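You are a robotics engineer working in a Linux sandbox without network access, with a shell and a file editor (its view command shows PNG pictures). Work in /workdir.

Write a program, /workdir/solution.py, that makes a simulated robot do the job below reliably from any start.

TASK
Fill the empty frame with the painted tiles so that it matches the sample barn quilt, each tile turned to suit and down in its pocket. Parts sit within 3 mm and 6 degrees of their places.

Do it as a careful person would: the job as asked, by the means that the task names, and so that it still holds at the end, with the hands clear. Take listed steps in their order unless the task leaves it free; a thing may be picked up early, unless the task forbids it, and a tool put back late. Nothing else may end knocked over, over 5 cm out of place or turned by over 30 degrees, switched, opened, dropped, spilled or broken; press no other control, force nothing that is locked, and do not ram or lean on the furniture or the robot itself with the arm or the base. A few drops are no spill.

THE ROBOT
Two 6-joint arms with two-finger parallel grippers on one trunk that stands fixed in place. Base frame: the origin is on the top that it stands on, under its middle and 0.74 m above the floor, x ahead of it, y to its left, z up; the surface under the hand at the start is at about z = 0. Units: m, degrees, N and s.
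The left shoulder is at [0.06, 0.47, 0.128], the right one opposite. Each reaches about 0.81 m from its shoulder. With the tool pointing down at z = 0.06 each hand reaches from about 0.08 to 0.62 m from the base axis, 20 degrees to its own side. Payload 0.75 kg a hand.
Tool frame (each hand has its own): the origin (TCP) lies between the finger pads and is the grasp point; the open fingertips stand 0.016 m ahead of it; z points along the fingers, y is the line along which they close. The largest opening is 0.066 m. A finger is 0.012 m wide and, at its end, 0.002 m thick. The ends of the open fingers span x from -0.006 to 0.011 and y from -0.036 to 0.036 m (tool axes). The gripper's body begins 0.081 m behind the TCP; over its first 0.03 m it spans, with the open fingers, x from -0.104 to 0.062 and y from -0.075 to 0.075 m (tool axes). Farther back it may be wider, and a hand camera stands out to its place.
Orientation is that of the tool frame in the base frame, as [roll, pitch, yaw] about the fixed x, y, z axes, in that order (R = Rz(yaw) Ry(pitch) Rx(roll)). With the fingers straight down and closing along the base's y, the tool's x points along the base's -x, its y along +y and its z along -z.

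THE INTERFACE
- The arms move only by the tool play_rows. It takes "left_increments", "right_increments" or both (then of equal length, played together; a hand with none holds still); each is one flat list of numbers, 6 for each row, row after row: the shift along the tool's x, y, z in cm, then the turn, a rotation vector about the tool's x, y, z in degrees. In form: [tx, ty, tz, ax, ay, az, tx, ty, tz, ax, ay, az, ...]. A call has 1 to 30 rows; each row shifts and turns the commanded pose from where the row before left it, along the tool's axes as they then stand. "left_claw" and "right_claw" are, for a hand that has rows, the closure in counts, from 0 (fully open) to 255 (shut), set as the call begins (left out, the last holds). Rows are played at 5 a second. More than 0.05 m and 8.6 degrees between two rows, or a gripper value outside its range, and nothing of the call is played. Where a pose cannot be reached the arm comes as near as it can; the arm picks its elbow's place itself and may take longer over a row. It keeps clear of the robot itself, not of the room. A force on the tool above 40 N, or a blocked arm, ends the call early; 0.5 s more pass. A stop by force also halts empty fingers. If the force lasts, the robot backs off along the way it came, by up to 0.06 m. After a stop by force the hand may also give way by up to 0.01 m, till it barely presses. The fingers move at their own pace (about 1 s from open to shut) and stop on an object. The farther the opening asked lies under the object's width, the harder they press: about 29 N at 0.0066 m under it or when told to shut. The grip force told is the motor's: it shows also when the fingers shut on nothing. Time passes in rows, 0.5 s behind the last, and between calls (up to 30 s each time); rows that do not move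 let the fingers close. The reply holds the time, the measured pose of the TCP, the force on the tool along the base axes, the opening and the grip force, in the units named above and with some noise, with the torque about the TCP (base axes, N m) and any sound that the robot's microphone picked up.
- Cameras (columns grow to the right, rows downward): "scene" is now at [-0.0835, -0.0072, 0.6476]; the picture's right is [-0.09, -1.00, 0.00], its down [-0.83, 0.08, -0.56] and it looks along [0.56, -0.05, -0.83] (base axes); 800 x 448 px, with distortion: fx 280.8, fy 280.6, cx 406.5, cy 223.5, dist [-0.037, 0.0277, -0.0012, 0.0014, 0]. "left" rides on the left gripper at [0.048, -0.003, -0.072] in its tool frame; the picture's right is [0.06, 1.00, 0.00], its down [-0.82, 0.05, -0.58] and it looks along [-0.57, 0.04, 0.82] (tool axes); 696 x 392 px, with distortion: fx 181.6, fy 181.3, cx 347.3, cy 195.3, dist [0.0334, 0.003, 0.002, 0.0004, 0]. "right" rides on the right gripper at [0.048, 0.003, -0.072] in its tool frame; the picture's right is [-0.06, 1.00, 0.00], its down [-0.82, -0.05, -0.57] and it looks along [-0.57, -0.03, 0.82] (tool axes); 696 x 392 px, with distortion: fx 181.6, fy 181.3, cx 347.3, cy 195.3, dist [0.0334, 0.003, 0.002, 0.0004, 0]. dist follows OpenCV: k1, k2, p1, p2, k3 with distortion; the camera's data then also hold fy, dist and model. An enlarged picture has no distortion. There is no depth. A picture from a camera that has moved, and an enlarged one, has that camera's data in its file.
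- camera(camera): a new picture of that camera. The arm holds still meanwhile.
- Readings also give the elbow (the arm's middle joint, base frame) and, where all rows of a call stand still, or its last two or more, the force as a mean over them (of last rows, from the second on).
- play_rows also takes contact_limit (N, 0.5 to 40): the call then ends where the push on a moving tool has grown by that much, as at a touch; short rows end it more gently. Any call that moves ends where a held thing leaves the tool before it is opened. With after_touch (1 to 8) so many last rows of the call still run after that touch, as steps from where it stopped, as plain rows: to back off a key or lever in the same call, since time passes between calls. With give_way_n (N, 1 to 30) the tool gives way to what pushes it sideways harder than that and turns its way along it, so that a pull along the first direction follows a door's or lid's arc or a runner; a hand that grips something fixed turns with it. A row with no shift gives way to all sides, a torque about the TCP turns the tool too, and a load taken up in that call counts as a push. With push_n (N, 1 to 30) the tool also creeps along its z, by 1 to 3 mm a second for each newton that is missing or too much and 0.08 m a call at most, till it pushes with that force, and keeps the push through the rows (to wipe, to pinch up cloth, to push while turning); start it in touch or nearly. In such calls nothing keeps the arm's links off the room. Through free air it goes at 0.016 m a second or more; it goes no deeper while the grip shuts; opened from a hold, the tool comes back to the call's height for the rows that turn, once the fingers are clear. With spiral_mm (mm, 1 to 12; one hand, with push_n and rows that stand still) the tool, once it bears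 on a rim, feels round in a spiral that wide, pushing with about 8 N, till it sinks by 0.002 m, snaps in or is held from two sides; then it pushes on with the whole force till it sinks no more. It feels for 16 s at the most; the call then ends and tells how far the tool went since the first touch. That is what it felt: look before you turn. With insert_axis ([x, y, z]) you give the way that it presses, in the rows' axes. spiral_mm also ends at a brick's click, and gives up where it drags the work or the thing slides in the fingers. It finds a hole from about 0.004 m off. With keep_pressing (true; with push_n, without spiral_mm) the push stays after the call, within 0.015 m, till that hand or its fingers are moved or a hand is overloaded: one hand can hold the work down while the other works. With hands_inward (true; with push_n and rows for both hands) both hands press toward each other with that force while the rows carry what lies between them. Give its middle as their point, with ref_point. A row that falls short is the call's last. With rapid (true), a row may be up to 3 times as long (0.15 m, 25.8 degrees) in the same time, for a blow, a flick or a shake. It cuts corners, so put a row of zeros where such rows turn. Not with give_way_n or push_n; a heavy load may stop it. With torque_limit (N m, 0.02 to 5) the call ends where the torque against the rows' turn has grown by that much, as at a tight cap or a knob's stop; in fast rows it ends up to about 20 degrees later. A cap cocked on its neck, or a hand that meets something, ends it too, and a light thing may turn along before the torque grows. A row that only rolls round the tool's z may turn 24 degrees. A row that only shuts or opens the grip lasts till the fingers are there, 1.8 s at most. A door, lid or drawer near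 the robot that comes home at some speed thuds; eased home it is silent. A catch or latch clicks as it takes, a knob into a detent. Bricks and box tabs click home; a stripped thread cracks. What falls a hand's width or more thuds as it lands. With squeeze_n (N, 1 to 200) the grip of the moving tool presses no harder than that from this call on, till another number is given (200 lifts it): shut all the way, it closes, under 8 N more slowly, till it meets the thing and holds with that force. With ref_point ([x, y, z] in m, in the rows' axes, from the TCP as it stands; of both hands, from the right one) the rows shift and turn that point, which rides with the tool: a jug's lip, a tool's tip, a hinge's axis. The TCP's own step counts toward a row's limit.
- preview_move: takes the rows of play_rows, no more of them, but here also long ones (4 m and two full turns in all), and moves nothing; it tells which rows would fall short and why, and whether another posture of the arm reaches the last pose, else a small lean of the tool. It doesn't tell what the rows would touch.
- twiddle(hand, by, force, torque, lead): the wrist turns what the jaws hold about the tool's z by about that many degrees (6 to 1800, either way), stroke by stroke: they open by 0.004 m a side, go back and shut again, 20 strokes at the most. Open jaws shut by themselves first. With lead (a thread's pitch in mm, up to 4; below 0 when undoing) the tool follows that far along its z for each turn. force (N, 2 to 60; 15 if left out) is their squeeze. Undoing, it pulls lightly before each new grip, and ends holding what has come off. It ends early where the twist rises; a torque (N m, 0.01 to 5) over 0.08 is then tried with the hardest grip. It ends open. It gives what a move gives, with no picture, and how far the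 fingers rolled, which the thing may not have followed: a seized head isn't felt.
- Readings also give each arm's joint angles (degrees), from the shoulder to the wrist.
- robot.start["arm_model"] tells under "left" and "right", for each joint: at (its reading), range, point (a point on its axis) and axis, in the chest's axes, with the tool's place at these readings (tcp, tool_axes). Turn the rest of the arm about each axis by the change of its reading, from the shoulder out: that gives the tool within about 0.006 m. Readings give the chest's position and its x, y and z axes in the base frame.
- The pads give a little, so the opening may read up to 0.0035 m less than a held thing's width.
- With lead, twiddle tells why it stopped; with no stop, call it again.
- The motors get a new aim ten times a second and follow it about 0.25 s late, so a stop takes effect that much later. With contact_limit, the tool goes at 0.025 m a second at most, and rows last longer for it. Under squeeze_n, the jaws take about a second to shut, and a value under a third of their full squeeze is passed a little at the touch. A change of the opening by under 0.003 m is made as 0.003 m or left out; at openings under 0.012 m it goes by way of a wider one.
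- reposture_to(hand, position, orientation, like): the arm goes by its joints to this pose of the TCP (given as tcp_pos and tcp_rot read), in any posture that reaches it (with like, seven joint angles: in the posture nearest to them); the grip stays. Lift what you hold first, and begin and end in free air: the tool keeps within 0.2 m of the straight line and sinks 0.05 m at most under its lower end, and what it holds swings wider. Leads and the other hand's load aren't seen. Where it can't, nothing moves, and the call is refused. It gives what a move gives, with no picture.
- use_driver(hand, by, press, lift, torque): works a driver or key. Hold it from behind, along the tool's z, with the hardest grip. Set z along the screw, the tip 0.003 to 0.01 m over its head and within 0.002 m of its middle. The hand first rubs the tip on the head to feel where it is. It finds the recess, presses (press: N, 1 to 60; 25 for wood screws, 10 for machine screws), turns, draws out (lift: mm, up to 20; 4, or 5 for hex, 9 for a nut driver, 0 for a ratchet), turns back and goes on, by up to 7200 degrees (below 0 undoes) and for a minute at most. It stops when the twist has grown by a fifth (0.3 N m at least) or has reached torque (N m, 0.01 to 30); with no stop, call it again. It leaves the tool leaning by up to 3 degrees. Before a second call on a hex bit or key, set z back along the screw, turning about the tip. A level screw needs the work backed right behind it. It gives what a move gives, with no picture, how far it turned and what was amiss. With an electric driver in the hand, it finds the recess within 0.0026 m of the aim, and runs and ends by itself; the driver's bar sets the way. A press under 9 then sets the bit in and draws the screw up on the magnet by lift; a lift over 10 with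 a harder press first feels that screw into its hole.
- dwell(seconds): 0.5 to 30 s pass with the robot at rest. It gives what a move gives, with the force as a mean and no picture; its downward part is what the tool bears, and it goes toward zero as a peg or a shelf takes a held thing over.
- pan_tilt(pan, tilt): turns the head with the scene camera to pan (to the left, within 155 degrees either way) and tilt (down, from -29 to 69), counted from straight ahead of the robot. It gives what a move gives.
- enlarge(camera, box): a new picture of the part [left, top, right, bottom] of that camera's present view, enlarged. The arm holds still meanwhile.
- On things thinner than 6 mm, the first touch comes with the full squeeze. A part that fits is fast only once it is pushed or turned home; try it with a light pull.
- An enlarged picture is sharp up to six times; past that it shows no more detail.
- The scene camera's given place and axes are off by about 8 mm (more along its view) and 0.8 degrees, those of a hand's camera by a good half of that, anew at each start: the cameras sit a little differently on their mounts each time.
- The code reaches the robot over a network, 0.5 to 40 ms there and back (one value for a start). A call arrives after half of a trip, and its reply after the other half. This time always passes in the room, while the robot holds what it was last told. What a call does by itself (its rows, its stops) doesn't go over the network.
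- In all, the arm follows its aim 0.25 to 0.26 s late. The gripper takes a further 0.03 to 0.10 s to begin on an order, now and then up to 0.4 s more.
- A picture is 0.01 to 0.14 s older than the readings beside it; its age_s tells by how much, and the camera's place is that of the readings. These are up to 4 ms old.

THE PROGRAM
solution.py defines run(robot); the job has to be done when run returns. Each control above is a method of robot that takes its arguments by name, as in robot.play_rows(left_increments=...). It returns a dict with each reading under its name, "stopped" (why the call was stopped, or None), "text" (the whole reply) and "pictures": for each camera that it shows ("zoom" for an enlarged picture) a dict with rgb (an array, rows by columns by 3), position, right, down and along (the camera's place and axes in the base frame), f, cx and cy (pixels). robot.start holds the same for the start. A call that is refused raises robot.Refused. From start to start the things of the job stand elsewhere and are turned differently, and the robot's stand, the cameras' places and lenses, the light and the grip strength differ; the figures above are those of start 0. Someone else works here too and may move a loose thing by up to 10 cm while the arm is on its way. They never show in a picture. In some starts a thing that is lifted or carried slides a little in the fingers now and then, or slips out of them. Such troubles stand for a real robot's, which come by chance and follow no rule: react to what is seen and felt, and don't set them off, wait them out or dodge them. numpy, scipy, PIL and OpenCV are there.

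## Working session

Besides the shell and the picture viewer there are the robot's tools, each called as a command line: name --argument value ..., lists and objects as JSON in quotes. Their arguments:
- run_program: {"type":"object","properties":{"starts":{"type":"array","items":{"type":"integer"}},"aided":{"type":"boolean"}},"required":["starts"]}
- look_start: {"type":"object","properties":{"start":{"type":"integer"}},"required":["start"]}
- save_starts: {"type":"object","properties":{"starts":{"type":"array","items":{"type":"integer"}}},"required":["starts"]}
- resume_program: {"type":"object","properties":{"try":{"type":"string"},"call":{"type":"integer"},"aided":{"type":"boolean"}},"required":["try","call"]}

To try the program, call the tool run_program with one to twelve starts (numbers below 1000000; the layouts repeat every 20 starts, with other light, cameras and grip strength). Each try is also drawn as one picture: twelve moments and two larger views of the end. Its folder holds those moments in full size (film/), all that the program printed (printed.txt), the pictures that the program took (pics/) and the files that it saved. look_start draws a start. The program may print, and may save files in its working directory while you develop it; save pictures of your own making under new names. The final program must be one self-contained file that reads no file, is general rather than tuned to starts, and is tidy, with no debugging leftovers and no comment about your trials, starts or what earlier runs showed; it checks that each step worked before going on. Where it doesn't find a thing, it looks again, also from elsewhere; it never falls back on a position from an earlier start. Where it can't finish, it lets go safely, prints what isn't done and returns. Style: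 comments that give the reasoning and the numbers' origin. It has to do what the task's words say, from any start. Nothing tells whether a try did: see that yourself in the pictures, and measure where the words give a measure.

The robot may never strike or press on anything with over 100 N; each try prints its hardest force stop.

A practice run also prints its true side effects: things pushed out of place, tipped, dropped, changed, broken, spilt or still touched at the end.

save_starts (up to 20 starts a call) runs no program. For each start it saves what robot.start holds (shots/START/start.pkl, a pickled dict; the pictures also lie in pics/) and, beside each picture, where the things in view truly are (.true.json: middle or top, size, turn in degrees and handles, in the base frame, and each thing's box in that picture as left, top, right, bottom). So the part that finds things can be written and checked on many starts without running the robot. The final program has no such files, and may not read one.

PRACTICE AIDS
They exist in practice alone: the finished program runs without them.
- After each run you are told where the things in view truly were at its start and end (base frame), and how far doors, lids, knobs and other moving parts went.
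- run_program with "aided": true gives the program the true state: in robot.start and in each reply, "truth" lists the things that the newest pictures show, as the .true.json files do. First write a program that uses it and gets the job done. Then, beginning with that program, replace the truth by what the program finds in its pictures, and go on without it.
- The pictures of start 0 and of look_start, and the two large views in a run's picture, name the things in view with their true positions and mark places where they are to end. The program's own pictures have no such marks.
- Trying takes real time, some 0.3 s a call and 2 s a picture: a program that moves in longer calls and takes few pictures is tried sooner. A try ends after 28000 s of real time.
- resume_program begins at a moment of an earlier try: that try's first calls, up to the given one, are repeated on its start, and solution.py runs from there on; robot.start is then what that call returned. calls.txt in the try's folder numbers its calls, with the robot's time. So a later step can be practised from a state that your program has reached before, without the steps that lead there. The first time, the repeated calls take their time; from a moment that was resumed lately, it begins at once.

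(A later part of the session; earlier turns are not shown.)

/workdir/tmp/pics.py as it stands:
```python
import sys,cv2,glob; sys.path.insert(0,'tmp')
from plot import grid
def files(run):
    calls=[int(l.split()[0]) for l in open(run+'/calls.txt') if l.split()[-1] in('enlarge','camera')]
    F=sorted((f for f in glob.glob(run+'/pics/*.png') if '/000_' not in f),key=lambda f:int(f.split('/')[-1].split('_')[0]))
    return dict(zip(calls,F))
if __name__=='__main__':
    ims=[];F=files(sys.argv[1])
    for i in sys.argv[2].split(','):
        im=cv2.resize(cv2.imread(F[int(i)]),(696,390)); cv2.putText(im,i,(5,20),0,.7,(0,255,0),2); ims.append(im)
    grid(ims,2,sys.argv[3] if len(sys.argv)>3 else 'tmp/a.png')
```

```bash
cd /workdir; awk '$1>=95 && $1<=200' runs/011_start3/trace.txt | cut -c1-170
```

```text
95   move r [ 395. -136.   57.] err [-0.3  0.4 -0.9 -0.1  0.  -0.1] el 86 F [0.3, 0.3, -5.7] gap 38.7  T
96     tile 1.0 54 [ 0.  -0.  -0.1  0.  -0.3  0.1] z 64.0
96   held [-1.6 -0.2 -7.5] change [-0.   0.   0.1 -0.3 -0.  -0.1] feet [29.  27.9 33.4 34.6]
96   frame r 0.91 87 [ 0.2  0.4 -0.1 -0.1 -0.2  0.1]
97   move r [ 393. -134.   49.] err [ 1.2  1.2 -0.   0.  -0.2 -0.1] el 82 F [-5.7, -6.9, -1.7] gap 38.7 fine 
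98   move r [ 393. -134.   41.] err [-0.3  0.1  1.2  0.1 -0.2  0. ] el 83 F [1.3, 1.6, 2.6] gap 38.7 fine 
99   move r [ 395. -135.   26.] err [-1.   1.1  3.2  0.3 -0.3  0.3] el 84 F [0.5, 0.6, 9.8] gap 38.7 fine T
100     tile 0.98 41 [-0.  -0.7  0.6  6.5 -0.2 -0.4] z 37.6
100   held [-2.4 -0.3 -8.1] change [-0.8 -0.1 -0.6 -0.3  6.5  0.1] feet [2.2 0.7 7.4 9. ]
101   move r [ 395. -134.   57.] err [-0.8 -0.1 -1.9 -0.   0.4 -0. ] el 81 F [0.1, 0.9, -5.4] gap 38.7  T
102     tile 0.96 50 [ 0.  -0.2 -0.1  0.7  0.2  0.2] z 63.2
102   held [-2.6 -0.3 -7.9] change [-0.2  0.   0.1  0.2  0.7 -0.3] feet [27.9 26.1 33.1 34.9]
102   frame r 0.9 75 [ 0.1  0.2 -0.1  0.  -0.1  0. ]
103   move r [ 393. -134.   48.] err [-2.1 -1.2 -0.3 -0.1 -0.2  0.1] el 77 F [-7.1, -6.9, -1.0] gap 38.7 fine 
104   move r [ 393. -134.   47.] err [ 0.7  1.  -0.2  0.5 -0.4  0.2] el 76 F [-5.0, -4.1, 0.2] gap 38.7 fine 
105   move r [ 393. -134.   40.] err [-0.6 -0.4 -1.2  0.2 -0.1 -0. ] el 77 F [0.4, 0.1, 2.9] gap 38.7 fine 
106   move r [ 395. -136.   25.] err [-1.   1.   3.6  0.2 -0.2  0.3] el 78 F [-0.3, -1.4, 10.8] gap 38.9 fine T
107     tile 0.98 40 [-0.  -0.6  0.7  5.9 -0.3 -0.7] z 37.9
107   held [-3.3 -0.3 -8.5] change [-0.7 -0.1 -0.6 -0.3  5.9  0.4] feet [2.8 1.2 7.5 9.1]
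108   claw 43 42.6 0.0 [ 394.6 -133.4   28.1]
109   move r [ 395. -133.   56.] err [-0.1  1.4 -1.8  0.1  0.2  0.3] el 75 F [-0.4, 1.1, -4.3] gap 42.9  T
110     tile 1.0 54 [ 0.4 -0.2  3.7 11.2  0.1 -0. ] z 36.3
110 RUB [ 0.2  0.4  3.7 -0.1 11.2  0. ]
111   move r [ 394. -129.   45.] err [-0.5  1.1 -0.3 -0.   0.2 -0. ] el 75 F [-0.3, -0.2, 2.4] gap 13.9  
113   move r [ 394. -129.   30.] err [ 4.9  2.8 10.9  0.9 -0.9 -0. ] el 75 F [0.4, -0.1, 18.0] gap 13.4 fine T
114   move r [ 394. -129.   55.] err [ 0.5  1.5 -0.6  0.3 -0.   0. ] el 74 F [1.5, 0.4, -4.4] gap 13.9  T
115   claw 50 49.9 0.1 [ 395.  -127.    57.3]
116     tile 1.0 54 [ 0.4 -0.3  3.7 11.3  0.1 -0.3] z 36.5
116 RUB [ 0.3  0.4  3.7 -0.2 11.3 -0.3]
117   move r [ 394. -129.   45.] err [ 0.3  2.   1.1  0.2  0.  -0. ] el 75 F [1.0, 1.4, 3.0] gap 13.9  
119   move r [ 394. -129.   30.] err [ 2.9  2.7 11.   0.4 -0.3 -0.1] el 75 F [1.2, 1.3, 17.8] gap 13.4 fine T
120   move r [ 394. -129.   55.] err [ 1.4  3.5  2.4  0.5 -0.4 -0. ] el 74 F [3.2, 4.6, -2.5] gap 13.9  T
121   claw 50 49.9 0.0 [ 394.7 -126.    57.7]
122     tile 1.0 54 [ 0.5 -0.3  3.7 11.3  0.1 -0.1] z 36.4
122 RUB [ 0.3  0.5  3.7 -0.1 11.3 -0.1]
123   move r [ 395. -129.   45.] err [-0.1  1.3  0.3  0.2  0.   0.1] el 76 F [0.5, 1.5, 2.2] gap 13.9  
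125   move r [ 394. -129.   30.] err [ 1.8  1.8 11.   0.2  0.   0.1] el 76 F [1.2, 1.2, 19.1] gap 13.4 fine T
126   move r [ 394. -129.   55.] err [-0.6 -0.3 -1.9 -0.2  0.4 -0.1] el 75 F [0.8, -0.3, -4.8] gap 13.9  T
127   claw 50 49.9 0.1 [ 394.2 -128.5   54.9]
128     tile 1.0 54 [ 0.5 -0.4  3.7 11.6  0.2 -0.1] z 36.6
128 PRINT Looking again: the tile does not lie flat in its pocket
129   move r [ 270. -420.  240.] err [-0.9  1.8 -1.5  0.2  0.2  0.1] el 112 F [1.0, 0.6, -3.7] gap 49.9  
130     headtile 1.0 52 [ 1.7  1.1 -0.1  0.4 -0.1  0.4] z 32.9
130     headtile 0.98 52 [ 1.4  0.7 -0.   0.5 -0.1 -0. ] z 33.0
130     headtile 0.89 50 [ 1.9  1.3 -0.1  0.4 -0.4  0.4] z 32.9
132 survey 3 13 p392,189,24/1 r440,342,23/17 t368,349,21/12 p513,-1,24/1 b187,179,22/14 p457,212,25/1 t283,174,26/0 b323,71,25/1 t209,-294,24/1 p481,-189,26/1 r402,-137,2
132 INSPECT (0, 3)
133   move r [ 394. -136.   55.] err [-0.8  1.2  0.6 -0.   0.2 -0.2] el 86 F [0.4, 0.3, 3.2] gap 49.9  
134     tile 1.0 56 [ 0.5 -0.3  3.5 11.4  0.5 -0.1] z 36.3
134 RUB [ 0.3  0.5  3.5 -0.5 11.4 -0.1]
135   move r [ 395. -129.   45.] err [-0.4  0.3  0.3  0.2  0.1  0.1] el 86 F [-4.6, -5.4, -0.1] gap 13.9  
137   move r [ 394. -129.   30.] err [ 4.3  3.1 10.   0.7 -0.3 -0.1] el 85 F [-3.9, -4.0, 9.8] gap 14.1 fine T
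138   move r [ 394. -129.   55.] err [-0.7  0.4 -0.1  0.2  0.3 -0.3] el 85 F [0.5, 1.2, -4.9] gap 13.9  T
139   claw 50 49.9 0.2 [ 392.9 -128.3   56.7]
140     tile 1.0 54 [ 0.3 -0.1  3.5 11.6  0.5 -0.5] z 36.5
140 RUB [ 0.1  0.3  3.5 -0.5 11.6 -0.5]
141   move r [ 395. -129.   46.] err [-0.1  0.1 -0.4  0.   0.3  0.1] el 85 F [1.2, 1.4, 2.2] gap 13.9  
143   move r [ 394. -129.   30.] err [ 3.5  2.2  9.6  0.5 -0.4  0.1] el 85 F [-2.0, -2.8, 12.8] gap 14.2 fine T
144   move r [ 394. -129.   55.] err [-0.2 -0.1 -1.   0.   0.3 -0.2] el 84 F [0.7, -0.7, -4.4] gap 13.9  T
145   claw 50 49.9 0.1 [ 394.4 -128.2   57.4]
146     tile 1.0 54 [ 0.4  0.   3.6 11.6  0.3 -0.3] z 36.4
146 RUB [-0.   0.4  3.6 -0.3 11.6 -0.3]
147   move r [ 395. -129.   45.] err [-1.6  1.   0.5 -0.1  0.4  0. ] el 85 F [1.1, 1.1, 3.5] gap 13.9  
149   move r [ 394. -129.   30.] err [ 3.9  4.2 10.5  0.6 -0.3  0.2] el 85 F [-1.6, -2.3, 13.4] gap 14.2 fine T
150   move r [ 394. -129.   55.] err [-0.2  2.  -1.3  0.   0.2  0.1] el 84 F [1.0, 1.1, -4.2] gap 13.9  T
151   claw 50 49.9 0.2 [ 394.6 -126.9   54.7]
152     tile 1.0 54 [ 0.3  0.1  3.6 11.6  0.2 -0.3] z 36.5
152 PRINT Looking again: the tile does not lie flat in its pocket
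153   move r [ 270. -420.  240.] err [-0.5  2.3 -0.4  0.1  0.1 -0. ] el 111 F [0.6, 0.5, -4.5] gap 49.9  
154     headtile 1.0 52 [ 1.8  1.3 -0.1 -0.2 -0.1  0. ] z 32.9
154     headtile 0.98 52 [ 1.5  0.9  0.   0.3 -0.3 -0.1] z 33.0
154     headtile 0.95 53 [ 2.   1.5 -0.   0.8  0.   0.5] z 33.0
156 survey 2 14 t396,-91,33/1 p457,212,26/1 p392,189,24/1 r441,342,22/17 t368,349,21/12 p513,-1,24/1 b323,71,25/1 b187,179,22/14 t283,174,26/0 t209,-294,24/1 p481,-189,26
156 INSPECT (0, 2)
158   move r [394. -92.  55.] err [ 0.5 -0.6 -0.4  0.   0.2  0.2] el 76 F [1.1, 1.2, 1.9] gap 49.9  
159     tile 0.96 50 [ 0.5  0.5  0.1  0.3  0.4 -0.1] z 32.6
159 INSPECT (0, 3)
161   move r [ 394. -136.   55.] err [-0.5 -0.5  1.2  0.4  0.  -0.1] el 87 F [0.3, 1.4, 2.9] gap 49.9  
162     tile 1.0 54 [ 0.3  0.3  3.6 11.5  0.6 -0.3] z 36.1
162 RUB [-0.3  0.3  3.6 -0.6 11.5 -0.3]
163   move r [ 395. -128.   45.] err [-0.2  0.9 -0.5 -0.   0.3  0. ] el 85 F [-5.4, -5.2, 0.5] gap 13.9  
165   move r [ 394. -129.   29.] err [ 3.1  2.4 10.4  0.3 -0.2  0.3] el 86 F [-2.7, -4.9, 12.9] gap 14.2 fine T
166   move r [ 394. -129.   54.] err [ 0.   1.3 -0.8  0.1  0.   0.1] el 85 F [0.3, 0.4, -4.4] gap 13.9  T
167   claw 50 49.9 0.0 [ 394.8 -126.7   57. ]
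168     tile 1.0 54 [ 0.3  0.3  3.6 11.5  0.4 -0.4] z 36.5
168 RUB [-0.3  0.3  3.6 -0.4 11.5 -0.4]
169   move r [ 395. -128.   46.] err [-0.9 -0.2 -0.4  0.2 -0.   0.2] el 86 F [1.2, 2.3, 2.0] gap 13.9  
171   move r [ 394. -129.   30.] err [ 3.1  2.7  9.9  0.4 -0.2  0.2] el 86 F [-4.5, -5.3, 12.2] gap 14.2 fine T
172   move r [ 394. -129.   55.] err [ 0.1  0.4 -0.4  0.   0.2  0. ] el 85 F [0.7, 0.5, -4.8] gap 13.9  T
173   claw 50 49.9 0.1 [ 394.6 -127.7   56. ]
174     tile 1.0 54 [ 0.3  0.4  3.7 11.7  0.3 -0.4] z 36.8
174 RUB [-0.4  0.3  3.7 -0.3 11.7 -0.3]
175   move r [ 395. -128.   46.] err [-0.8 -0.8  1.5  0.3  0.  -0. ] el 86 F [0.8, 0.8, 3.4] gap 13.9  
177   move r [ 394. -128.   30.] err [ 3.8  3.   9.7  0.3 -0.1  0.2] el 85 F [-3.3, -5.8, 13.7] gap 14.2 fine T
178   move r [ 394. -128.   55.] err [ 1.   1.1  1.8  0.1 -0.   0. ] el 85 F [3.0, 3.1, -2.9] gap 13.9  T
179   claw 50 49.9 0.1 [ 394.9 -127.6   57.5]
180     tile 0.98 54 [ 0.3  0.6  3.7 11.8  0.3 -0.5] z 36.5
180 PRINT Looking again: the tile does not lie flat in its pocket
181   move r [ 270. -420.  240.] err [ 0.4  0.3 -0.2  0.   0.  -0.1] el 111 F [1.2, -0.4, -2.4] gap 49.9  
182     headtile 1.0 52 [ 1.9  1.6 -0.1 -0.  -0.1  0.2] z 32.9
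182     headtile 0.96 51 [ 1.7  1.2 -0.   0.  -0.1 -0.2] z 33.0
182     headtile 0.89 50 [ 2.2  1.7 -0.1  0.6 -0.1  0.5] z 32.9
184 survey 2 14 t396,-90,33/1 p392,189,24/1 r441,343,22/17 t368,350,21/12 p513,-1,25/1 t282,174,28/1 b323,71,26/1 b187,179,22/14 p458,212,25/1 t209,-294,24/1 p482,-189,26
184 PICK right red [ 403. -136.   28.] tilt 12 0 0 t 391.5
185   move r [ 403. -134.   70.] err [-2.2  1.6 -1.2  0.1  0.1  0. ] el 93 F [-5.8, -4.5, -0.1] gap 43.8  
186     tile 1.0 66 [1.  2.  8.8 1.  2.  5.8] z 36.8
187   move r [ 395. -136.   46.] err [-0.6 -0.4  2.2 -0.1  0.   0.2] el 96 F [0.4, 1.0, 3.3] gap 43.8  
188     tile 1.0 55 [-0.   0.1 -0.3 -0.7  0.5 -0. ] z 36.4
189   move r [ 395. -135.   39.] err [ 0.7  0.7 -1.2  0.1  0.2 -0.3] el 95 F [-4.1, -4.2, 0.2] gap 43.8 fine 
190   move r [ 395. -135.   38.] err [-1.3 -0.4 -1.4 -0.3  0.7  0. ] el 95 F [-0.6, -0.1, 0.5] gap 43.8 fine 
191   move r [ 395. -135.   36.] err [-0.8 -0.1  0.3 -0.4  0.5 -0. ] el 95 F [0.3, -0.7, 1.8] gap 43.8 fine 
192   move r [ 395. -133.   31.] err [ 1.   2.5  2.5  0.6 -0.6 -0.2] el 96 F [1.3, 0.5, 3.4] gap 43.8 fine 
193   move r [ 395. -133.   31.] err [-0.8 -0.4 -1.6  0.3 -0.4  0.1] el 97 F [2.6, 1.6, 2.5] gap 43.8 fine T
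194   claw 0 38.7 32.8 [ 394.3 -133.7   29. ]
194 SETDOWN
196   move r [157.   0.  23.] err [-2.   0.3 -0.2 -0.1  0.1  0.6] el 85 F [0.0, 1.7, 3.3] gap 38.7  
197     tile 0.96 52 [ 0.9 -0.1 -0.1 -0.2  0.1  0.1] z 29.8
197   held [-0.1 -0.2 -7.4] change [-0.9 -0.2  0.1  0.2  0.1 -0.1] feet [-3.1 -3.3 -3.2 -3. ]
198   move r [156.   0.   6.] err [0.9 0.8 4.6 0.1 0.  0.1] el 86 F [0.7, 3.1, 14.0] gap 38.7 fine T
200   claw 52 51.8 0.1 [156.8   0.8  10.3]
```

```bash
cd /workdir; awk '$1>=300' runs/011_start10/trace.txt | grep -v "move\|claw" | cut -c1-200 | sed -n 1,130p
```

```text
304     tile 1.0 42 [-0.   0.   0.  -0.3  0.1 -0. ] z 35.1
304   held [-1.8  0.  -6.7] change [ 0.  -0.  -0.   0.1 -0.3  0. ] feet [0.1 2.3 4.1 1.9]
307     tile 1.0 52 [ 0.3 -0.5 -0.8 -0.4 -0.1 -0.4] z 32.9
307 PICK right red [ 391. -236.   20.] tilt 1 0 0 t 592.4
310     tile 1.0 66 [0.9 2.4 6.6 0.6 0.8 5.7] z 26.4
312     tile 0.95 63 [ 0.3 -0.  -0.1 -0.  -0.6  0. ] z 26.3
314 INSERT (3, 3) yaw 179
317     tile 1.0 54 [ 0.5  0.4 -2.8 -0.   1.5 -0. ] z 59.5
317   held [ 1.2 -0.2 -4.3] change [ 0.4 -0.2  2.8 -0.1 -1.5  0.1] feet [27.  24.9 26.1 28.2]
322     tile 1.0 41 [ 0.1  0.   0.1 -0.4  1.9  0.1] z 34.5
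322   held [ 1.2 -0.3 -4.3] change [ 0.1 -0.  -0.1 -0.4 -1.9 -0. ] feet [1.9 0.1 1.1 3. ]
325     tile 0.98 51 [-0.1 -0.3 -0.4  0.   0.7 -0.1] z 32.7
328     headtile 0.89 50 [ 1.4 -0.9 -0.1 -0.7  1.  -0.1] z 32.9
328     headtile 0.94 50 [ 1.9 -1.  -0.  -0.2  1.3 -0.1] z 33.0
328     headtile 0.96 50 [ 1.5 -0.2 -0.1 -0.1  1.1  0. ] z 32.9
328     headtile 0.94 50 [ 1.8  0.  -0.1  0.4  1.1  0.2] z 32.9
328     headtile 0.89 51 [ 2.  -0.9  0.  -0.5  1.  -0.2] z 33.0
328     headtile 0.94 51 [ 1.9 -0.3  0.1  0.   1.2 -0.1] z 33.1
328     headtile 0.96 52 [ 2.5 -0.7  0.  -0.5  1.  -0.4] z 33.0
328     headtile 0.96 51 [ 2.  -0.5 -0.   0.5  1.3  0.2] z 33.0
328     headtile 0.89 51 [ 3.1 -0.3  0.  -0.4  1.2 -0.1] z 33.0
328     headtile 0.89 48 [ 2.7 -0.8  0.1  0.3  1.3  0.1] z 33.1
328     headtile 0.94 51 [ 3.2 -0.1  0.1 -0.   1.1 -0. ] z 33.1
328     headtile 0.94 50 [ 2.7 -0.8  0.1  0.5  1.2 -0. ] z 33.1
328     headtile 0.9 52 [ 3.6 -0.4  0.1 -1.   0.8 -0.3] z 33.1
328     headtile 0.96 52 [ 3.  -0.9  0.1 -0.4  1.   0. ] z 33.1
328     headtile 0.96 52 [2.9 0.2 0.  0.2 1.  0.1] z 33.0
328     headtile 0.94 50 [ 3.3 -0.8  0.   0.4  0.9  0.3] z 33.0
328 survey 7 9 p337,-14,33/1 b294,75,33/1 p294,31,33/1 p293,-12,33/1 t292,-57,33/1 r251,76,33/1 t250,31,33/1 b249,-12,33/1 r249,-57,33/1
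328 INSPECT (1, 2)
331     tile 1.0 53 [ 0.2 -0.6  0.2  1.   0.1 -0.4] z 33.1
331 INSPECT (2, 0)
333     tile 1.0 52 [-0.2  0.  -0.3 -0.2  0.2  0. ] z 33.0
333 INSPECT (2, 1)
336     tile 0.96 50 [ 1.8 -0.3  0.5 -1.2  0.3 -0. ] z 33.6
336 RUB [ 1.8 -0.3  0.5 -1.3  0.3  0. ]
342     tile 1.0 50 [ 1.   0.1  0.4 -1.2  0.1 -0.2] z 33.6
342 INSPECT (2, 2)
344     tile 0.98 53 [ 0.7  0.2  0.5 -0.2 -1.3 -0.3] z 33.5
344 INSPECT (2, 3)
349     tile 0.96 50 [-0.7 -0.2 -1.4  0.4  0.8 -0.2] z 33.3
349 INSPECT (3, 0)
353     tile 1.0 52 [ 1.6  0.4 -0.3  0.1  0.1  0. ] z 33.0
353 INSPECT (3, 1)
355     tile 0.96 50 [ 0.1 -0.4 -0.1  0.  -0.4 -0.1] z 33.3
355 INSPECT (3, 2)
357     tile 1.0 52 [ 1.  -0.4 -0.6 -0.1 -0.1  0.2] z 32.5
357 INSPECT (3, 3)
359     tile 1.0 54 [ 0.3 -0.2  0.1 -0.2  0.6 -0.1] z 32.9
362     headtile 0.89 50 [ 1.4 -0.9 -0.1 -0.7  1.  -0. ] z 32.9
362     headtile 0.94 50 [ 1.8 -1.  -0.  -0.2  1.2 -0.1] z 33.0
362     headtile 0.96 50 [ 1.5 -0.2 -0.1 -0.2  1.  -0. ] z 32.9
362     headtile 0.94 50 [ 1.8  0.  -0.1  0.4  1.1  0.2] z 32.9
362     headtile 0.89 51 [ 2.  -0.9  0.  -0.5  1.  -0.1] z 33.0
362     headtile 0.93 50 [ 2.  -0.3  0.1  0.1  1.2 -0.1] z 33.1
362     headtile 0.96 51 [ 2.  -0.6 -0.   0.5  1.3  0.2] z 33.0
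362     headtile 0.96 52 [ 2.5 -0.7  0.  -0.5  1.  -0.4] z 33.0
362     headtile 0.89 51 [ 3.  -0.4  0.  -0.4  1.3 -0. ] z 33.0
362     headtile 0.83 45 [ 2.3 -0.6  0.1 -0.1  1.2  0. ] z 33.1
362     headtile 0.94 51 [ 3.2 -0.1  0.1 -0.   1.  -0. ] z 33.1
362     headtile 0.94 50 [ 2.7 -0.8  0.1  0.6  1.2 -0. ] z 33.1
362     headtile 0.86 50 [ 3.6 -0.4  0.1 -0.9  1.1 -0.2] z 33.1
362     headtile 0.96 52 [ 3.  -0.9  0.1 -0.3  1.   0. ] z 33.1
362     headtile 0.96 52 [2.9 0.1 0.1 0.  0.9 0.1] z 33.1
362     headtile 0.94 50 [ 3.3 -0.9  0.   0.3  0.9  0.3] z 33.0
362 survey 8 8 p337,-14,33/1 b294,75,33/1 p293,-12,33/1 t292,-57,33/1 r251,76,33/1 t250,31,33/1 b249,-12,33/1 r249,-57,33/1
362 INSPECT (1, 2)
365     tile 1.0 53 [ 0.5 -0.6  0.2  1.2  0.1 -0.4] z 33.5
365 INSPECT (2, 0)
367     tile 1.0 52 [-0.3 -0.  -0.3 -0.1  0.3  0.1] z 32.9
367 INSPECT (2, 2)
370     tile 0.98 53 [ 0.8  0.3  0.5 -0.3 -1.6 -0.3] z 33.5
370 INSPECT (2, 3)
375     tile 0.96 50 [-0.7  0.1 -1.4  0.4  0.6 -0.2] z 33.1
375 INSPECT (3, 0)
379     tile 1.0 52 [ 1.7  0.4 -0.3 -0.  -0.  -0.1] z 32.9
379 RUB [ 0.5 -1.7 -0.3 -0.   0.  -0.1]
385     tile 1.0 54 [ 1.9 -0.4 -0.1  0.2  0.  -0.1] z 32.7
385 RUB [-0.3 -1.9 -0.1  0.  -0.2 -0.1]
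391     tile 1.0 53 [ 1.8 -0.5  0.   0.1 -0.  -0.1] z 32.9
391 RUB [-0.4 -1.8  0.  -0.  -0.1 -0.1]
397     tile 1.0 54 [ 1.9 -0.5  0.1  0.2  0.1 -0.1] z 32.7
397 PRINT Looking again: the tile does not lie flat in its pocket
400     headtile 0.94 50 [ 1.7 -1.8 -0.1 -0.4  1.3  0.3] z 32.9
400     headtile 0.94 50 [ 2.3 -1.8  0.  -0.1  1.1  0.1] z 33.0
400     headtile 0.98 52 [ 2.  -1.   0.   0.4  1.   0.4] z 33.0
400     headtile 1.0 52 [ 2.4 -0.8 -0.   0.8  1.1  0.4] z 33.0
400     headtile 0.93 50 [ 2.4 -1.8 -0.  -0.2  1.1 -0. ] z 33.0
400     headtile 0.93 50 [ 2.4 -1.3  0.2 -0.   1.   0.2] z 33.2
400     headtile 0.98 52 [ 2.5 -1.4  0.   0.7  1.2  0.4] z 33.0
400     headtile 0.89 48 [ 2.8 -1.6  0.1  0.1  1.3  0.1] z 33.1
400     headtile 0.94 51 [ 3.  -1.7  0.1 -0.4  0.9 -0.1] z 33.1
400     headtile 0.91 52 [ 3.4 -1.4  0.  -0.3  1.1  0. ] z 33.0
400     headtile 0.94 51 [ 3.7 -1.1  0.2  0.1  1.   0.2] z 33.2
400     headtile 0.94 50 [ 3.3 -1.8  0.1  0.5  1.3  0.1] z 33.1
402 survey 3 14 b381,29,33/1 t338,73,33/1 p337,30,33/1 b336,-58,33/1 p294,30,33/1 p337,-15,33/1 b295,74,33/1 p294,-13,33/1 t293,-58,33/1 r254,75,29/1 t251,31,32/1 b252,-13,29/0 t259,51,25/12 r251,-58,
402 PICK left teal [259.  51.  25.] tilt 12 0 0 t 833.1
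404     tile 0.46 24 [ -6.7  -0.9   9.   13.9 -11.1  -1.2] z 34.4
404 PRINT Looking again: the teal tile is not where it was
406     headtile 0.94 51 [ 1.7 -1.7 -0.1 -0.4  1.3  0.2] z 32.9
406     headtile 0.98 53 [ 2.  -1.  -0.   0.4  1.   0.5] z 33.0
406     headtile 0.98 52 [ 2.4 -0.8 -0.   0.8  1.1  0.4] z 33.0
408 survey 3 13 p294,30,33/0 r254,75,29/1 t251,31,32/1 b297,75,30/1 b384,29,29/0 b252,-13,29/0 p295,-13,32/1 p339,30,31/1 t340,74,30/1 p339,-14,31/1 t260,55,26/14 r251,-58,30/1 b338,-58,31/1
408 PICK left teal [260.  55.  26.] tilt 14 1 0 t 850.6
410     tile 0.0 0 [0. 0. 0. 0. 0. 0.] z 26.4
410 PRINT Looking again: the teal tile is not where it was
412     headtile 0.94 51 [ 1.7 -1.8 -0.1 -0.4  1.3  0.2] z 32.9
412     headtile 0.98 53 [ 2.  -1.  -0.   0.3  0.9  0.5] z 33.0
412     headtile 0.98 52 [ 2.4 -0.8 -0.   0.9  1.2  0.4] z 33.0
414 survey 3 14 p294,30,33/0 p295,-13,32/1 r254,75,29/1 t251,31,32/1 b297,75,30/1 b384,29,29/0 b252,-13,29/0 p339,30,31/1 t340,74,30/1 p339,-14,31/1 t260,51,25/11 p318,37,26/10 r251,-58,30/0 b338,-58,
414 PICK left pink [318.  37.  26.] tilt 10 1 0 t 868.0
417     tile 0.0 0 [0. 0. 0. 0. 0. 0.] z 26.3
417 PRINT Looking again: the pink tile is not where it was
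420     headtile 0.94 51 [ 1.7 -1.8 -0.1 -0.4  1.3  0.2] z 32.9
420     headtile 0.98 53 [ 2.  -1.  -0.   0.3  0.9  0.4] z 33.0
420     headtile 0.98 52 [ 2.4 -0.8 -0.   0.9  1.2  0.4] z 33.0
422 survey 3 14 p294,30,33/0 r254,75,29/1 t251,31,32/1 b297,75,30/1 b384,29,29/0 b252,-13,29/0 p295,-13,32/1 p339,30,32/1 t340,74,30/1 p339,-14,31/1 p319,36,26/10 t260,55,26/14 r251,-58,30/1 b338,-58,
422 PICK left teal [260.  55.  26.] tilt 14 2 0 t 887.3
424     tile 0.47 24 [ -6.   -5.1   9.6 -11.5   9.3   2.5] z 36.0
424 PRINT Looking again: the teal tile is not where it was
426     headtile 0.94 51 [ 1.7 -1.7 -0.  -0.4  1.3  0.2] z 33.0
426     headtile 0.98 53 [ 2.  -1.  -0.   0.3  0.9  0.4] z 33.0
426     headtile 0.98 52 [ 2.4 -0.8 -0.   0.8  1.1  0.4] z 33.0
428 survey 3 13 p294,30,33/0 p295,-13,31/1 r254,75,29/1 t251,31,32/1 b297,75,30/1 b384,29,29/0 b252,-13,29/0 p339,30,32/1 t340,74,30/1 p339,-14,31/1 t260,55,26/15 r251,-58,30/1 b338,-58,31/1
428 PICK right teal [260.  55.  26.] tilt 15 1 0 t 905.0
431     tile 0.0 0 [0. 0. 0. 0. 0. 0.] z 25.8
431 PRINT Looking again: the teal tile is not where it was
434     headtile 0.94 51 [ 1.7 -1.7 -0.1 -0.4  1.3  0.2] z 32.9
434     headtile 0.98 53 [ 2.  -1.  -0.   0.3  0.9  0.4] z 33.0
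434     headtile 0.98 52 [ 2.4 -0.8 -0.   0.9  1.2  0.4] z 33.0
```

```bash
cd /workdir; for s in 0 3 10 16; do echo == $s; grep "INSERT\|held\|RUB\|PRINT\|SETDOWN\|INSPECT" runs/011_start$s/trace.txt | awk '/INSERT/{printf "\n%s", $0; k=0; next} /held/{k++; if (k%2==0) {sub(/.*feet/,""); printf " |%s", $0}; next} /RUB/{printf " R"; next} /SETDOWN/{printf "\n SD"; k=0; next} /INSPECT/{printf " I"; next} {printf " !"}' ; echo; done; cat tmp/replay.py
```

```text
== 0

39 INSERT (0, 0) yaw 0 | [7.2 5.9 8.6 9.9] | [4.9 2.8 4.6 6.8] | [4.4 2.7 4.8 6.5]
71 INSERT (0, 1) yaw 90 | [ 1.8  3.6  1.5 -0.3]
88 INSERT (0, 2) yaw -90 | [ 4.1  1.9 -0.2  2. ]
106 INSERT (0, 3) yaw -90 | [ 1.  -0.2  7.6  8.9] | [ 1.4 -0.2  7.5  9.2] | [5.8 3.8 7.9 9.9] R R R ! I R R R ! I I R R R !
 SD I I
232 INSERT (0, 3) yaw -90 | [ 1.4 -0.4 -0.5  1.3]
249 INSERT (1, 0) yaw 0 !
 SD
 SD I I
316 INSERT (0, 3) yaw -90 | [ 0.8 -0.7  7.1  8.6] | [ 1.3 -0.2  7.7  9.2] | [7.1 4.9 6.1 8.3] R
354 INSERT (1, 0) yaw 0 | [ 1.4 10.   8.2 -0.4] | [12.9 12.6 10.9 11.1] | [7.2 9.5 7.6 5.3]
391 INSERT (1, 1) yaw -90 | [0.7 2.4 2.1 0.4] ! I
424 INSERT (1, 2) yaw 0 | [ 1.9 -0.   0.2  2.2]
441 INSERT (1, 3) yaw 0 | [1.8 3.6 1.9 0.1]
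461 INSERT (2, 0) yaw -180 | [-0.2  1.4  9.2  7.7] | [0.6 2.9 5.4 3.1]
484 INSERT (2, 1) yaw -90 | [2.6 5.5 3.  0.1]
503 INSERT (2, 2) yaw -180 | [1.7 1.7 0.3 0.3]
521 INSERT (2, 3) yaw -180 | [4.3 2.6 0.3 2. ]
537 INSERT (3, 0) yaw -180 | [8.3 0.1 0.8 9. ] | [ 1.8 -0.   1.9  3.6]
562 INSERT (3, 1) yaw 0 | [0.8 2.1 2.  0.7]
580 INSERT (3, 2) yaw -90 | [0.7 2.6 4.8 2.8]
597 INSERT (3, 3) yaw -180 | [2.4 0.4 0.3 2.3] !
== 3

39 INSERT (0, 0) yaw -90 | [ 1.3 -0.3  1.6  3.2]
55 INSERT (0, 1) yaw 90 | [ 0.6  2.2  1.4 -0.2]
72 INSERT (0, 2) yaw -90 | [ 2.7  1.5 -0.2  1. ]
88 INSERT (0, 3) yaw -90 | [ 1.3 -0.2  5.5  6.9] | [2.2 0.7 7.4 9. ] | [2.8 1.2 7.5 9.1] R R R ! I R R R ! I I R R R !
 SD I
216 INSERT (0, 3) yaw -90 | [5.2 3.5 7.1 8.8] | [ 0.6 -0.7  7.1  8.5] | [5.5 3.8 7.2 8.8] R R R !
 SD I I
293 INSERT (0, 3) yaw -90 | [3.1 1.7 7.2 8.6] | [2.2 0.3 2.3 4.2]
317 INSERT (1, 0) yaw 0 | [ 1.  19.8 18.  -0.8] !
 SD
349 INSERT (1, 0) yaw 180 | [ 1.6  9.8  8.  -0.2] | [ 1.   9.8  8.2 -0.5] | [ 4.5 10.   7.9  2.4] R R R !
 SD ! ! ! ! ! ! !
== 10

42 INSERT (0, 0) yaw -1 | [8.  5.1 4.6 7.5] | [2.7 0.5 2.3 4.4]
63 INSERT (0, 1) yaw 89 | [ 1.9  3.7  1.5 -0.3]
82 INSERT (0, 2) yaw -91 | [4.3 2.3 0.2 2.2]
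102 INSERT (0, 3) yaw -91 | [7.9 4.9 4.8 7.8] | [ 1.8 -0.1  2.   3.9]
127 INSERT (1, 0) yaw -1 | [ 1.9  4.   1.8 -0.3]
142 INSERT (1, 1) yaw -91 | [0.1 1.5 1.5 0. ]
159 INSERT (1, 2) yaw 179 | [2.6 0.1 1.2 3.8]
178 INSERT (1, 3) yaw 89 | [ 1.6  2.2  0.5 -0. ]
196 INSERT (2, 0) yaw 179 | [-0.1  1.7  3.   1.2]
211 INSERT (2, 1) yaw -1 | [0.9 2.4 2.  0.4]
228 INSERT (2, 2) yaw 89 | [ 2.4 -0.  -0.7  1.8]
243 INSERT (2, 3) yaw 179 | [ 3.9  1.8 -0.3  1.9]
259 INSERT (3, 0) yaw 89 | [4.  2.3 4.9 6.7]
277 INSERT (3, 1) yaw -1 | [ 0.2  2.   1.8 -0. ]
294 INSERT (3, 2) yaw -91 | [0.1 2.3 4.1 1.9]
314 INSERT (3, 3) yaw 179 | [1.9 0.1 1.1 3. ] I I I R I I I I I I I I I I I R R R ! ! ! ! ! ! ! ! !
== 16

39 INSERT (0, 0) yaw 0 | [3.1 0.6 2.6 5. ]
56 INSERT (0, 1) yaw 90 | [1.5 3.4 2.2 0.2]
74 INSERT (0, 2) yaw -90 | [5.3 3.4 1.4 3.4]
89 INSERT (0, 3) yaw -90 | [2.1 0.1 2.1 4.1]
105 INSERT (1, 0) yaw 0 | [ 1.5  3.4  1.8 -0.1]
121 INSERT (1, 1) yaw -90 | [5.3 8.6 8.3 5. ] | [0.2 2.5 4.9 2.7]
151 INSERT (1, 2) yaw -90 | [ 0.4 -0.4  1.9  2.7]
168 INSERT (1, 3) yaw 0 | [ 0.7  2.9  2.1 -0.1]
185 INSERT (2, 0) yaw 180 | [0.5 2.4 4.3 2.4] !
208 INSERT (2, 1) yaw 0 | [8.8 9.2 7.1 6.6] | [1.2 3.3 2.9 0.7]
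233 INSERT (2, 2) yaw 0 | [4.5 2.8 0.8 2.5]
252 INSERT (2, 3) yaw 90 | [ 3.5  0.8 -0.2  2.5]
269 INSERT (3, 0) yaw 180 | [ 8.1 -0.   1.4  9.5] | [8.1 0.2 1.4 9.3] | [ 8.7  0.   1.7 10.3] R R R ! I R R R ! I R R R
372 INSERT (3, 1) yaw 0 | [0.7 2.2 1.7 0.2]
389 INSERT (3, 2) yaw -90 | [0.3 2.8 4.5 2.1]
406 INSERT (3, 3) yaw 180 | [ 2.  -0.1  1.2  3.2] !
"""replay.py RUN [old]: feeds the recorded replies to the present (or that run's) program."""
import sys,pickle,cv2,numpy as np,types; sys.path.insert(0,'tmp')
from pics import files
class End(BaseException): pass
class Replay:
    class Refused(Exception): pass
    def __init__(s,run,upto=10**9):
        s.start,s.log=pickle.load(open(run+'/log.pkl','rb')); s.F=files(run); s.n=0; s.upto=upto
    def __getattr__(s,name):
        def call(**kw):
            if s.n>=min(len(s.log),s.upto): raise End()
            n,k,r=s.log[s.n]; s.n+=1
            if n!=name or (name=='play_rows' and [a for a in k if 'incr' in a]!=[a for a in kw if 'incr' in a]): print('diverged at',s.n,n,name); raise End()
            r=dict(r); r['pictures']={a:dict(p,rgb=cv2.imread(s.F[s.n])[...,::-1].copy()) for a,p in r['pictures'].items()}
            return r
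        return call
def load(path):
    m=types.ModuleType('m'); exec(compile(open(path).read(),path,'exec'),m.__dict__); return m
def replay(m,run,upto=10**9):
    try: m.run(Replay(run,upto))
    except End: pass
if __name__=='__main__':
    m=load(sys.argv[1]+'/solution.py' if 'old' in sys.argv else 'solution.py'); replay(m,sys.argv[1]); open('tmp/trace.txt','w').write('\n'.join(m._OUT))
```

```bash
cd /workdir; awk '$1>=305 && $1<=378' runs/011_start3/trace.txt | grep -v headtile | cut -c1-170;  awk '$1>=396 && $1<=431' runs/011_start3/trace.txt | grep -v "move\|claw" | cut -c1-300
```

```text
305   move r [ 394. -134.   39.] err [-1.5 -1.1 -0.4 -0.5  0.5 -0. ] el 83 F [-3.4, -2.3, 0.4] gap 38.7 fine 
306   move r [ 395. -136.   26.] err [-1.1 -0.3  1.2 -0.1  0.1 -0. ] el 84 F [-6.1, -5.1, 1.1] gap 38.7 fine T
307     tile 1.0 42 [-0.   0.   0.2  0.1 -0.1 -0.1] z 35.2
307   held [-0.9 -0.3 -7.5] change [ 0.  -0.  -0.2 -0.1  0.1  0.1] feet [2.2 0.3 2.3 4.2]
308   claw 43 42.9 0.0 [ 394.5 -135.7   27.5]
309   move r [ 395. -136.   56.] err [ 0.2 -0.  -1.4  0.  -0.   0.1] el 82 F [0.0, 0.5, -4.7] gap 42.9  T
310     tile 1.0 52 [ 0.4  0.1 -0.  -0.4  0.2  0. ] z 32.7
310 PICK left teal [367. 349.  22.] tilt 12 1 0 t 664.5
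311   move r [ 270. -420.  240.] err [ 2.8  0.9  0.6  0.   0.  -0. ] el 111 F [0.1, 0.7, -3.8] gap 42.9  
312   move l [367. 348.  70.] err [ 0.8 -0.9  1.4  0.1 -0.3 -0.1] el 120 F [-5.0, 1.6, 0.1] gap 56.0  
313     tile 1.0 50 [-0.6  0.4  0.8 -0.5  0.1  0.4] z 23.1
314   move l [361. 353.  32.] err [ 0.   0.8 -0.2  0.1 -0.2 -0.2] el 126 F [0.3, 0.6, 2.1] gap 56.0  
315     tile 0.97 64 [-0.2  0.4 -0.2  0.   0.3 -0.1] z 22.8
316   move l [361. 350.  17.] err [ 1.9  1.3 -0.3 -0.  -0.1  0. ] el 126 F [0.6, 1.2, 3.8] gap 56.0 fine 
317   claw 0 38.7 32.6 [363.  351.1  16.6]
317 INSERT (1, 0) yaw 0
319   move l [351.  -5.  58.] err [-4.1  0.1 -0.3 -0.   0.2 -0.3] el 55 F [2.0, -3.2, 2.6] gap 38.7  
320     tile 0.8 43 [-7.1 -1.8  9.8 -0.   0.6 -0.3] z 72.8
320   held [  6.7  -2.4 -15.6] change [  6.6  -2.4 -10.    0.    0.6   0.3] feet [40.1 41.5 39.5 38. ]
320   frame l 0.93 116 [ 1.3  2.5  0.2 -0.1 -0.2  0.2]
321   move l [359.  -2.  41.] err [-0.8 -1.9  2.4 -0.4 -0.2 -0.1] el 56 F [-0.6, -2.3, 8.8] gap 38.7 fine 
322   move l [359.  -2.  43.] err [-0.8 -1.5  0.4 -0.2 -0.2 -0.3] el 56 F [4.0, -8.7, 6.2] gap 38.7 fine 
323   move l [359.  -2.  43.] err [-1.5  0.   0.6  0.1  0.1 -0.3] el 56 F [-1.5, 0.7, 2.2] gap 38.7 fine 
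324   move l [359.  -2.  33.] err [-2.5 -1.4  4.  -0.6 -0.3  0.1] el 58 F [1.5, -6.1, 7.6] gap 38.9 fine 
325   move l [359.  -2.  37.] err [-2.5 -1.4  0.6 -0.6 -0.3 -0.1] el 58 F [-1.7, -0.2, 5.7] gap 38.9 fine 
326   move l [359.  -2.  37.] err [-2.5 -1.4  0.5 -0.6 -0.3 -0.1] el 58 F [0.4, -3.0, 6.2] gap 38.9 fine 
327   move l [357.  -0.  18.] err [-2.4 -3.3 13.6 -0.6 -0.4 -0.3] el 59 F [-1.7, -0.6, 18.4] gap 39.0 fine T
328     tile 0.97 36 [  5.6   1.9  -6.9   1.  -24.5   1.8] z 40.4
328   held [ 1.6 -0.1 -8.4] change [ -5.1   2.3   7.2  -1.  -24.6  -0.2] feet [ 1.  19.8 18.  -0.8]
329   move l [355.  -4.  61.] err [ 2.6  1.1  1.1 -0.4  0.1  0.2] el 56 F [-0.2, -0.2, -4.3] gap 39.0  T
330     tile 1.0 36 [-0.1  0.   0.2  0.6 -1.7  0.6] z 70.4
330   held [ 1.7 -0.  -8.6] change [ 0.1  0.  -0.2 -0.6 -1.7 -0.4] feet [30.7 50.4 48.8 29.1]
330   frame l 0.91 116 [ 0.9 -0.4 -0.  -0.1 -0.1  0. ]
331   move l [350.  -5.  47.] err [ 3.8  2.5 -0.2 -0.2 -0.3  0.1] el 19 F [-5.7, 7.1, -0.6] gap 39.0 fine 
332   move l [350.  -5.  47.] err [-0.1  1.1 -9.3  0.5  0.7  0.2] el 18 F [1.2, -1.8, -0.3] gap 39.0 fine 
333   move l [350.  -5.  40.] err [ 2.6 -1.1 10.8 -0.6 -0.8 -0. ] el 17 F [1.1, -0.7, 0.3] gap 39.0 fine 
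333 PRINT Looking again: the left arm cannot reach
333 SETDOWN
334   move l [154.  -0.  22.] err [-3.2 -0.4  2.2 -0.2  0.1 -0.5] el 76 F [0.7, -2.2, 2.1] gap 39.0  
335     tile 1.0 36 [-0.1 -0.  -0.2  0.3  0.1  0. ] z 32.3
335   held [ 1.7 -0.  -8.4] change [ 0.  -0.   0.2 -0.3  0.1 -0.1] feet [-0.6 -0.8 -0.8 -0.5]
336   move l [154.  -0.   5.] err [-0.1 -0.7  3.2 -0.1  0.7  0.2] el 77 F [2.0, -2.6, 9.7] gap 39.0 fine T
338   claw 52 52.0 0.1 [154.5  -1.    7.8]
339   move l [154.  -1.  36.] err [ 0.5  1.  -1.6  0.1 -0.2  0. ] el 76 F [-1.1, -0.3, -3.4] gap 52.0  T
340   move l [270. 420. 240.] err [ 4.  -0.5 -0.3  0.1  0.  -0. ] el 111 F [-0.3, -0.1, -5.2] gap 52.0  
343 survey 4 12 r441,343,22/17 p392,189,24/1 t158,-1,16/2 p513,0,25/1 b323,71,26/1 b187,179,22/14 p458,212,25/1 t283,175,26/1 t210,-294,24/1 p483,-189,25/1 r322,-212,26/0
343 PICK right teal [ 210. -294.   24.] tilt 1 3 0 t 731.5
344   move r [ 210. -294.   70.] err [ 0.5 -2.1 -0.4 -0.  -0.   0.1] el 138 F [4.1, 3.0, -0.9] gap 55.8  
345     tile 0.35 23 [  4.8   1.7  -5.9  -8.9 -13.1 -12.9] z 17.8
345     tile 1.0 66 [-0.4 -0.3  3.8  0.6  1.  -2.9] z 27.5
346   move r [ 206. -293.   36.] err [-0.8  0.6  2.   0.  -0.3  0.4] el 141 F [0.8, 0.4, 3.8] gap 55.8  
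347     tile 1.0 66 [ 0.1  0.1  0.1  0.   0.2 -0. ] z 27.6
348   move r [ 206. -293.   22.] err [-1.3  0.9  0.1 -0.   0.2  0.3] el 142 F [-0.4, 1.3, 3.7] gap 55.8 fine 
349   claw 0 38.7 33.4 [ 204.8 -292.3   22. ]
349 INSERT (1, 0) yaw 180
351   move r [352.  -5.  58.] err [ 2.2 -0.7 -4.9 -0.4  0.2 -0.4] el 56 F [-1.8, -4.1, 1.7] gap 38.7  
352     tile 0.95 53 [-0.2  0.3  0.3  0.1  0.6 -0. ] z 58.7
352   held [-0.6 -0.2 -5.7] change [-0.2 -0.2 -0.3  0.  -0.6  0. ] feet [26.3 27.8 25.3 23.8]
352   frame r 0.97 62 [ 1.2 -0.7 -0.3 -0.   0.   0. ]
353   move r [352.  -5.  50.] err [ 2.6  0.5  3.  -0.4  0.6 -0.2] el 55 F [2.7, 4.9, 2.1] gap 38.7 fine 
354   move r [352.  -5.  53.] err [ 1.3 -1.5  0.1 -1.   0.8 -0.2] el 55 F [-1.3, -1.4, -0.2] gap 38.7 fine 
355   move r [352.  -5.  52.] err [ 1.2 -0.5  0.1 -0.9  0.5 -0.3] el 55 F [3.0, 5.9, 1.4] gap 38.7 fine 
356   move r [352.  -5.  43.] err [-0.6  0.1  1.8 -0.7  0.4 -0.1] el 57 F [2.5, 4.1, 1.8] gap 38.7 fine 
357   move r [351.  -4.  28.] err [ 0.6 -0.3  3.1  0.1 -0.2 -0.2] el 60 F [0.7, 1.8, 6.3] gap 38.7 fine T
358     tile 1.0 43 [-0.7 -0.   0.7  0.4 -8.7  0.5] z 37.4
358   held [-1.3 -0.2 -6.5] change [-0.7  0.1 -0.8  0.4  8.7  0. ] feet [ 1.6  9.8  8.  -0.2]
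359   move r [352.  -5.  59.] err [ 0.   0.9 -0.9  0.1 -0.1 -0.3] el 56 F [2.8, 4.9, -3.6] gap 38.7  T
360     tile 1.0 54 [-0.   0.  -0.   0.2  0.1 -0.1] z 64.7
360   held [-1.3 -0.2 -6.5] change [-0.  -0.   0.   0.1 -0.1  0.1] feet [28.9 37.2 35.3 27. ]
360   frame r 0.95 74 [ 0.2  0.3 -0.1  0.1  0.1 -0. ]
361   move r [352.  -5.  49.] err [ 1.4 -1.4 -1.2 -0.1 -0.3 -0.1] el 48 F [-8.0, -11.6, -1.0] gap 38.7 fine 
362   move r [352.  -5.  48.] err [-1.2 -0.7 -3.8 -0.4  0.  -0.1] el 49 F [-3.1, -4.9, 0.9] gap 38.7 fine 
363   move r [352.  -5.  43.] err [-0.7  0.1 -0.2 -0.2 -0.1 -0.2] el 49 F [0.2, -0.4, 1.3] gap 38.7 fine 
364   move r [352.  -5.  42.] err [-0.4 -0.  -0.3 -0.3  0.  -0. ] el 49 F [-3.3, -4.6, 1.2] gap 38.7 fine 
365   move r [350.  -3.  27.] err [ 0.2  0.2  3.1  0.3 -0.4  0. ] el 51 F [5.2, 7.6, 8.7] gap 38.9 fine T
366     tile 0.98 40 [-1.2 -0.2  0.4  0.6 -9.3  0.4] z 37.2
366   held [-2.5 -0.  -6.8] change [-1.2  0.2 -0.3  0.7  9.3  0.1] feet [ 1.   9.8  8.2 -0.5]
367   move r [352.  -4.  59.] err [ 0.2  0.4 -3.6  0.  -0.2 -0.5] el 47 F [0.0, 1.1, -3.5] gap 38.9  T
368     tile 0.98 52 [ 0.1  0.   0.1  0.1 -0.1  0. ] z 62.0
368   held [-2.4 -0.  -6.9] change [ 0.1 -0.  -0.1  0.1  0.1 -0. ] feet [25.7 34.7 33.1 24.2]
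368   frame r 0.96 86 [ 0.1  1.  -0.2  0.1 -0.1 -0.1]
369   move r [352.  -5.  49.] err [ 2.  -1.7 -2.6 -0.1 -0.3 -0.4] el 34 F [-8.7, -12.4, -1.9] gap 38.9 fine 
370   move r [352.  -5.  46.] err [-0.  -1.  -5.6 -0.2  0.2 -0.3] el 34 F [-8.6, -11.2, -1.4] gap 38.9 fine 
371   move r [352.  -5.  41.] err [ 0.8  0.9 -0.   0.2 -0.1 -0.2] el 34 F [-4.3, -5.8, -1.9] gap 38.9 fine 
372   move r [352.  -5.  41.] err [ 0.6 -1.3 -0.4 -0.5  0.1 -0.1] el 34 F [-9.5, -13.1, -1.8] gap 38.9 fine 
373   move r [352.  -5.  40.] err [ 0.3  0.   0.3 -0.1  0.1 -0.1] el 34 F [3.3, 4.1, 1.1] gap 38.9 fine 
374   move r [350.  -3.  26.] err [ 1.1 -0.1  5.3  0.1 -0.2 -0.3] el 36 F [4.3, 5.7, 10.6] gap 38.9 fine T
375     tile 0.83 34 [-0.5  0.   0.3  0.  -4.6  0.4] z 39.0
375   held [-2.9 -0.  -7. ] change [-0.5  0.  -0.2  0.   4.6 -0.1] feet [ 4.5 10.   7.9  2.4]
376   claw 43 43.4 1.4 [351.6  -1.8  29.4]
377   move r [351.  -4.  57.] err [ 1.   0.4 -2.4  0.  -0.2 -0.2] el 32 F [2.7, 1.8, -2.9] gap 42.9  T
378     tile 0.89 48 [ -1.    0.6   3.7  -0.1 -11.9   0.1] z 36.5
378 RUB [-0.6 -1.   3.7 11.9 -0.1  0.1]
396     tile 0.96 52 [ -1.3   0.5   3.7   0.  -11.8  -0. ] z 36.3
396 PRINT Looking again: the tile does not lie flat in its pocket
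399     headtile 0.93 50 [ 2.1  1.4  0.   0.3  0.1 -0.2] z 33.0
399     headtile 0.98 52 [ 2.7  1.4 -0.  -0.3  0.8 -0. ] z 33.0
399     headtile 0.95 53 [ 2.4  1.9 -0.   0.5  0.   0.3] z 33.0
399     headtile 0.98 55 [ 2.4  1.8 -0.   0.5 -0.1  0.1] z 33.0
401 survey 0 16 b396,-47,33/0 r397,-3,33/1 t396,-90,33/0 r396,-134,33/1 r441,343,22/16 p392,190,24/1 t354,-2,33/15 t158,-1,16/3 p513,0,25/1 b322,71,28/1 b187,179,22/14 p458,212,25/1 t283,175,27/0 p482,-189,25/1 r322,-212,26/0 b512,-456,27/1
401 PICK right red [ 396. -134.   33.] tilt 1 0 0 t 843.5
403     tile 1.0 52 [-0.7 -0.3 -0.3 -0.9  0.4 -6.1] z 32.7
405     tile 1.0 47 [ 0.1 -0.1  0.3  0.   0.  -0. ] z 33.0
410 SETDOWN
413     tile 0.98 54 [ 0.8 -0.2 -0.1 -0.3  0.   0.1] z 32.3
413   held [ 0.1 -0.2 -5.6] change [-0.8 -0.2  0.1  0.3  0.  -0.1] feet [-0.8 -0.8 -0.7 -0.7]
420 survey 0 17 r402,-2,27/1 r441,343,22/16 p392,190,24/1 t354,-2,34/15 t158,-1,15/2 p513,0,25/1 b187,179,22/14 b323,71,26/1 p458,212,25/1 t283,175,26/1 p483,-189,25/1 t400,-90,29/1 b399,-47,30/1 r160,-90,16/1 r322,-212,26/0 b513,-456,27/1 b395,-23,28/6
420 PICK left blue [395. -23.  28.] tilt 6 1 -10 t 886.3
423     tile 0.44 24 [-6.2 -1.9  8.6 13.2  3.3  0.8] z 36.7
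423 PRINT Looking again: the blue tile is not where it was
427 survey 0 17 r402,-2,27/1 r441,343,22/16 t354,-2,34/15 p392,189,24/1 t158,-1,16/3 p513,0,25/1 b187,179,22/14 b322,71,27/1 p458,212,25/1 t283,175,27/0 p483,-189,25/1 t400,-90,29/1 b399,-47,30/1 r322,-212,26/0 r159,-89,18/1 b512,-456,27/1 b395,-23,28/7
427 PICK right blue [395. -23.  28.] tilt 7 2 -10 t 911.0
429     tile 0.46 23 [ 1.6 -1.3  4.2 -2.5  3.7 -5.3] z 32.2
429     tile 0.42 26 [-5.8 -0.7  9.8 -5.7  6.7 -2.3] z 37.8
429 PRINT Looking again: the blue tile is not where it was
```

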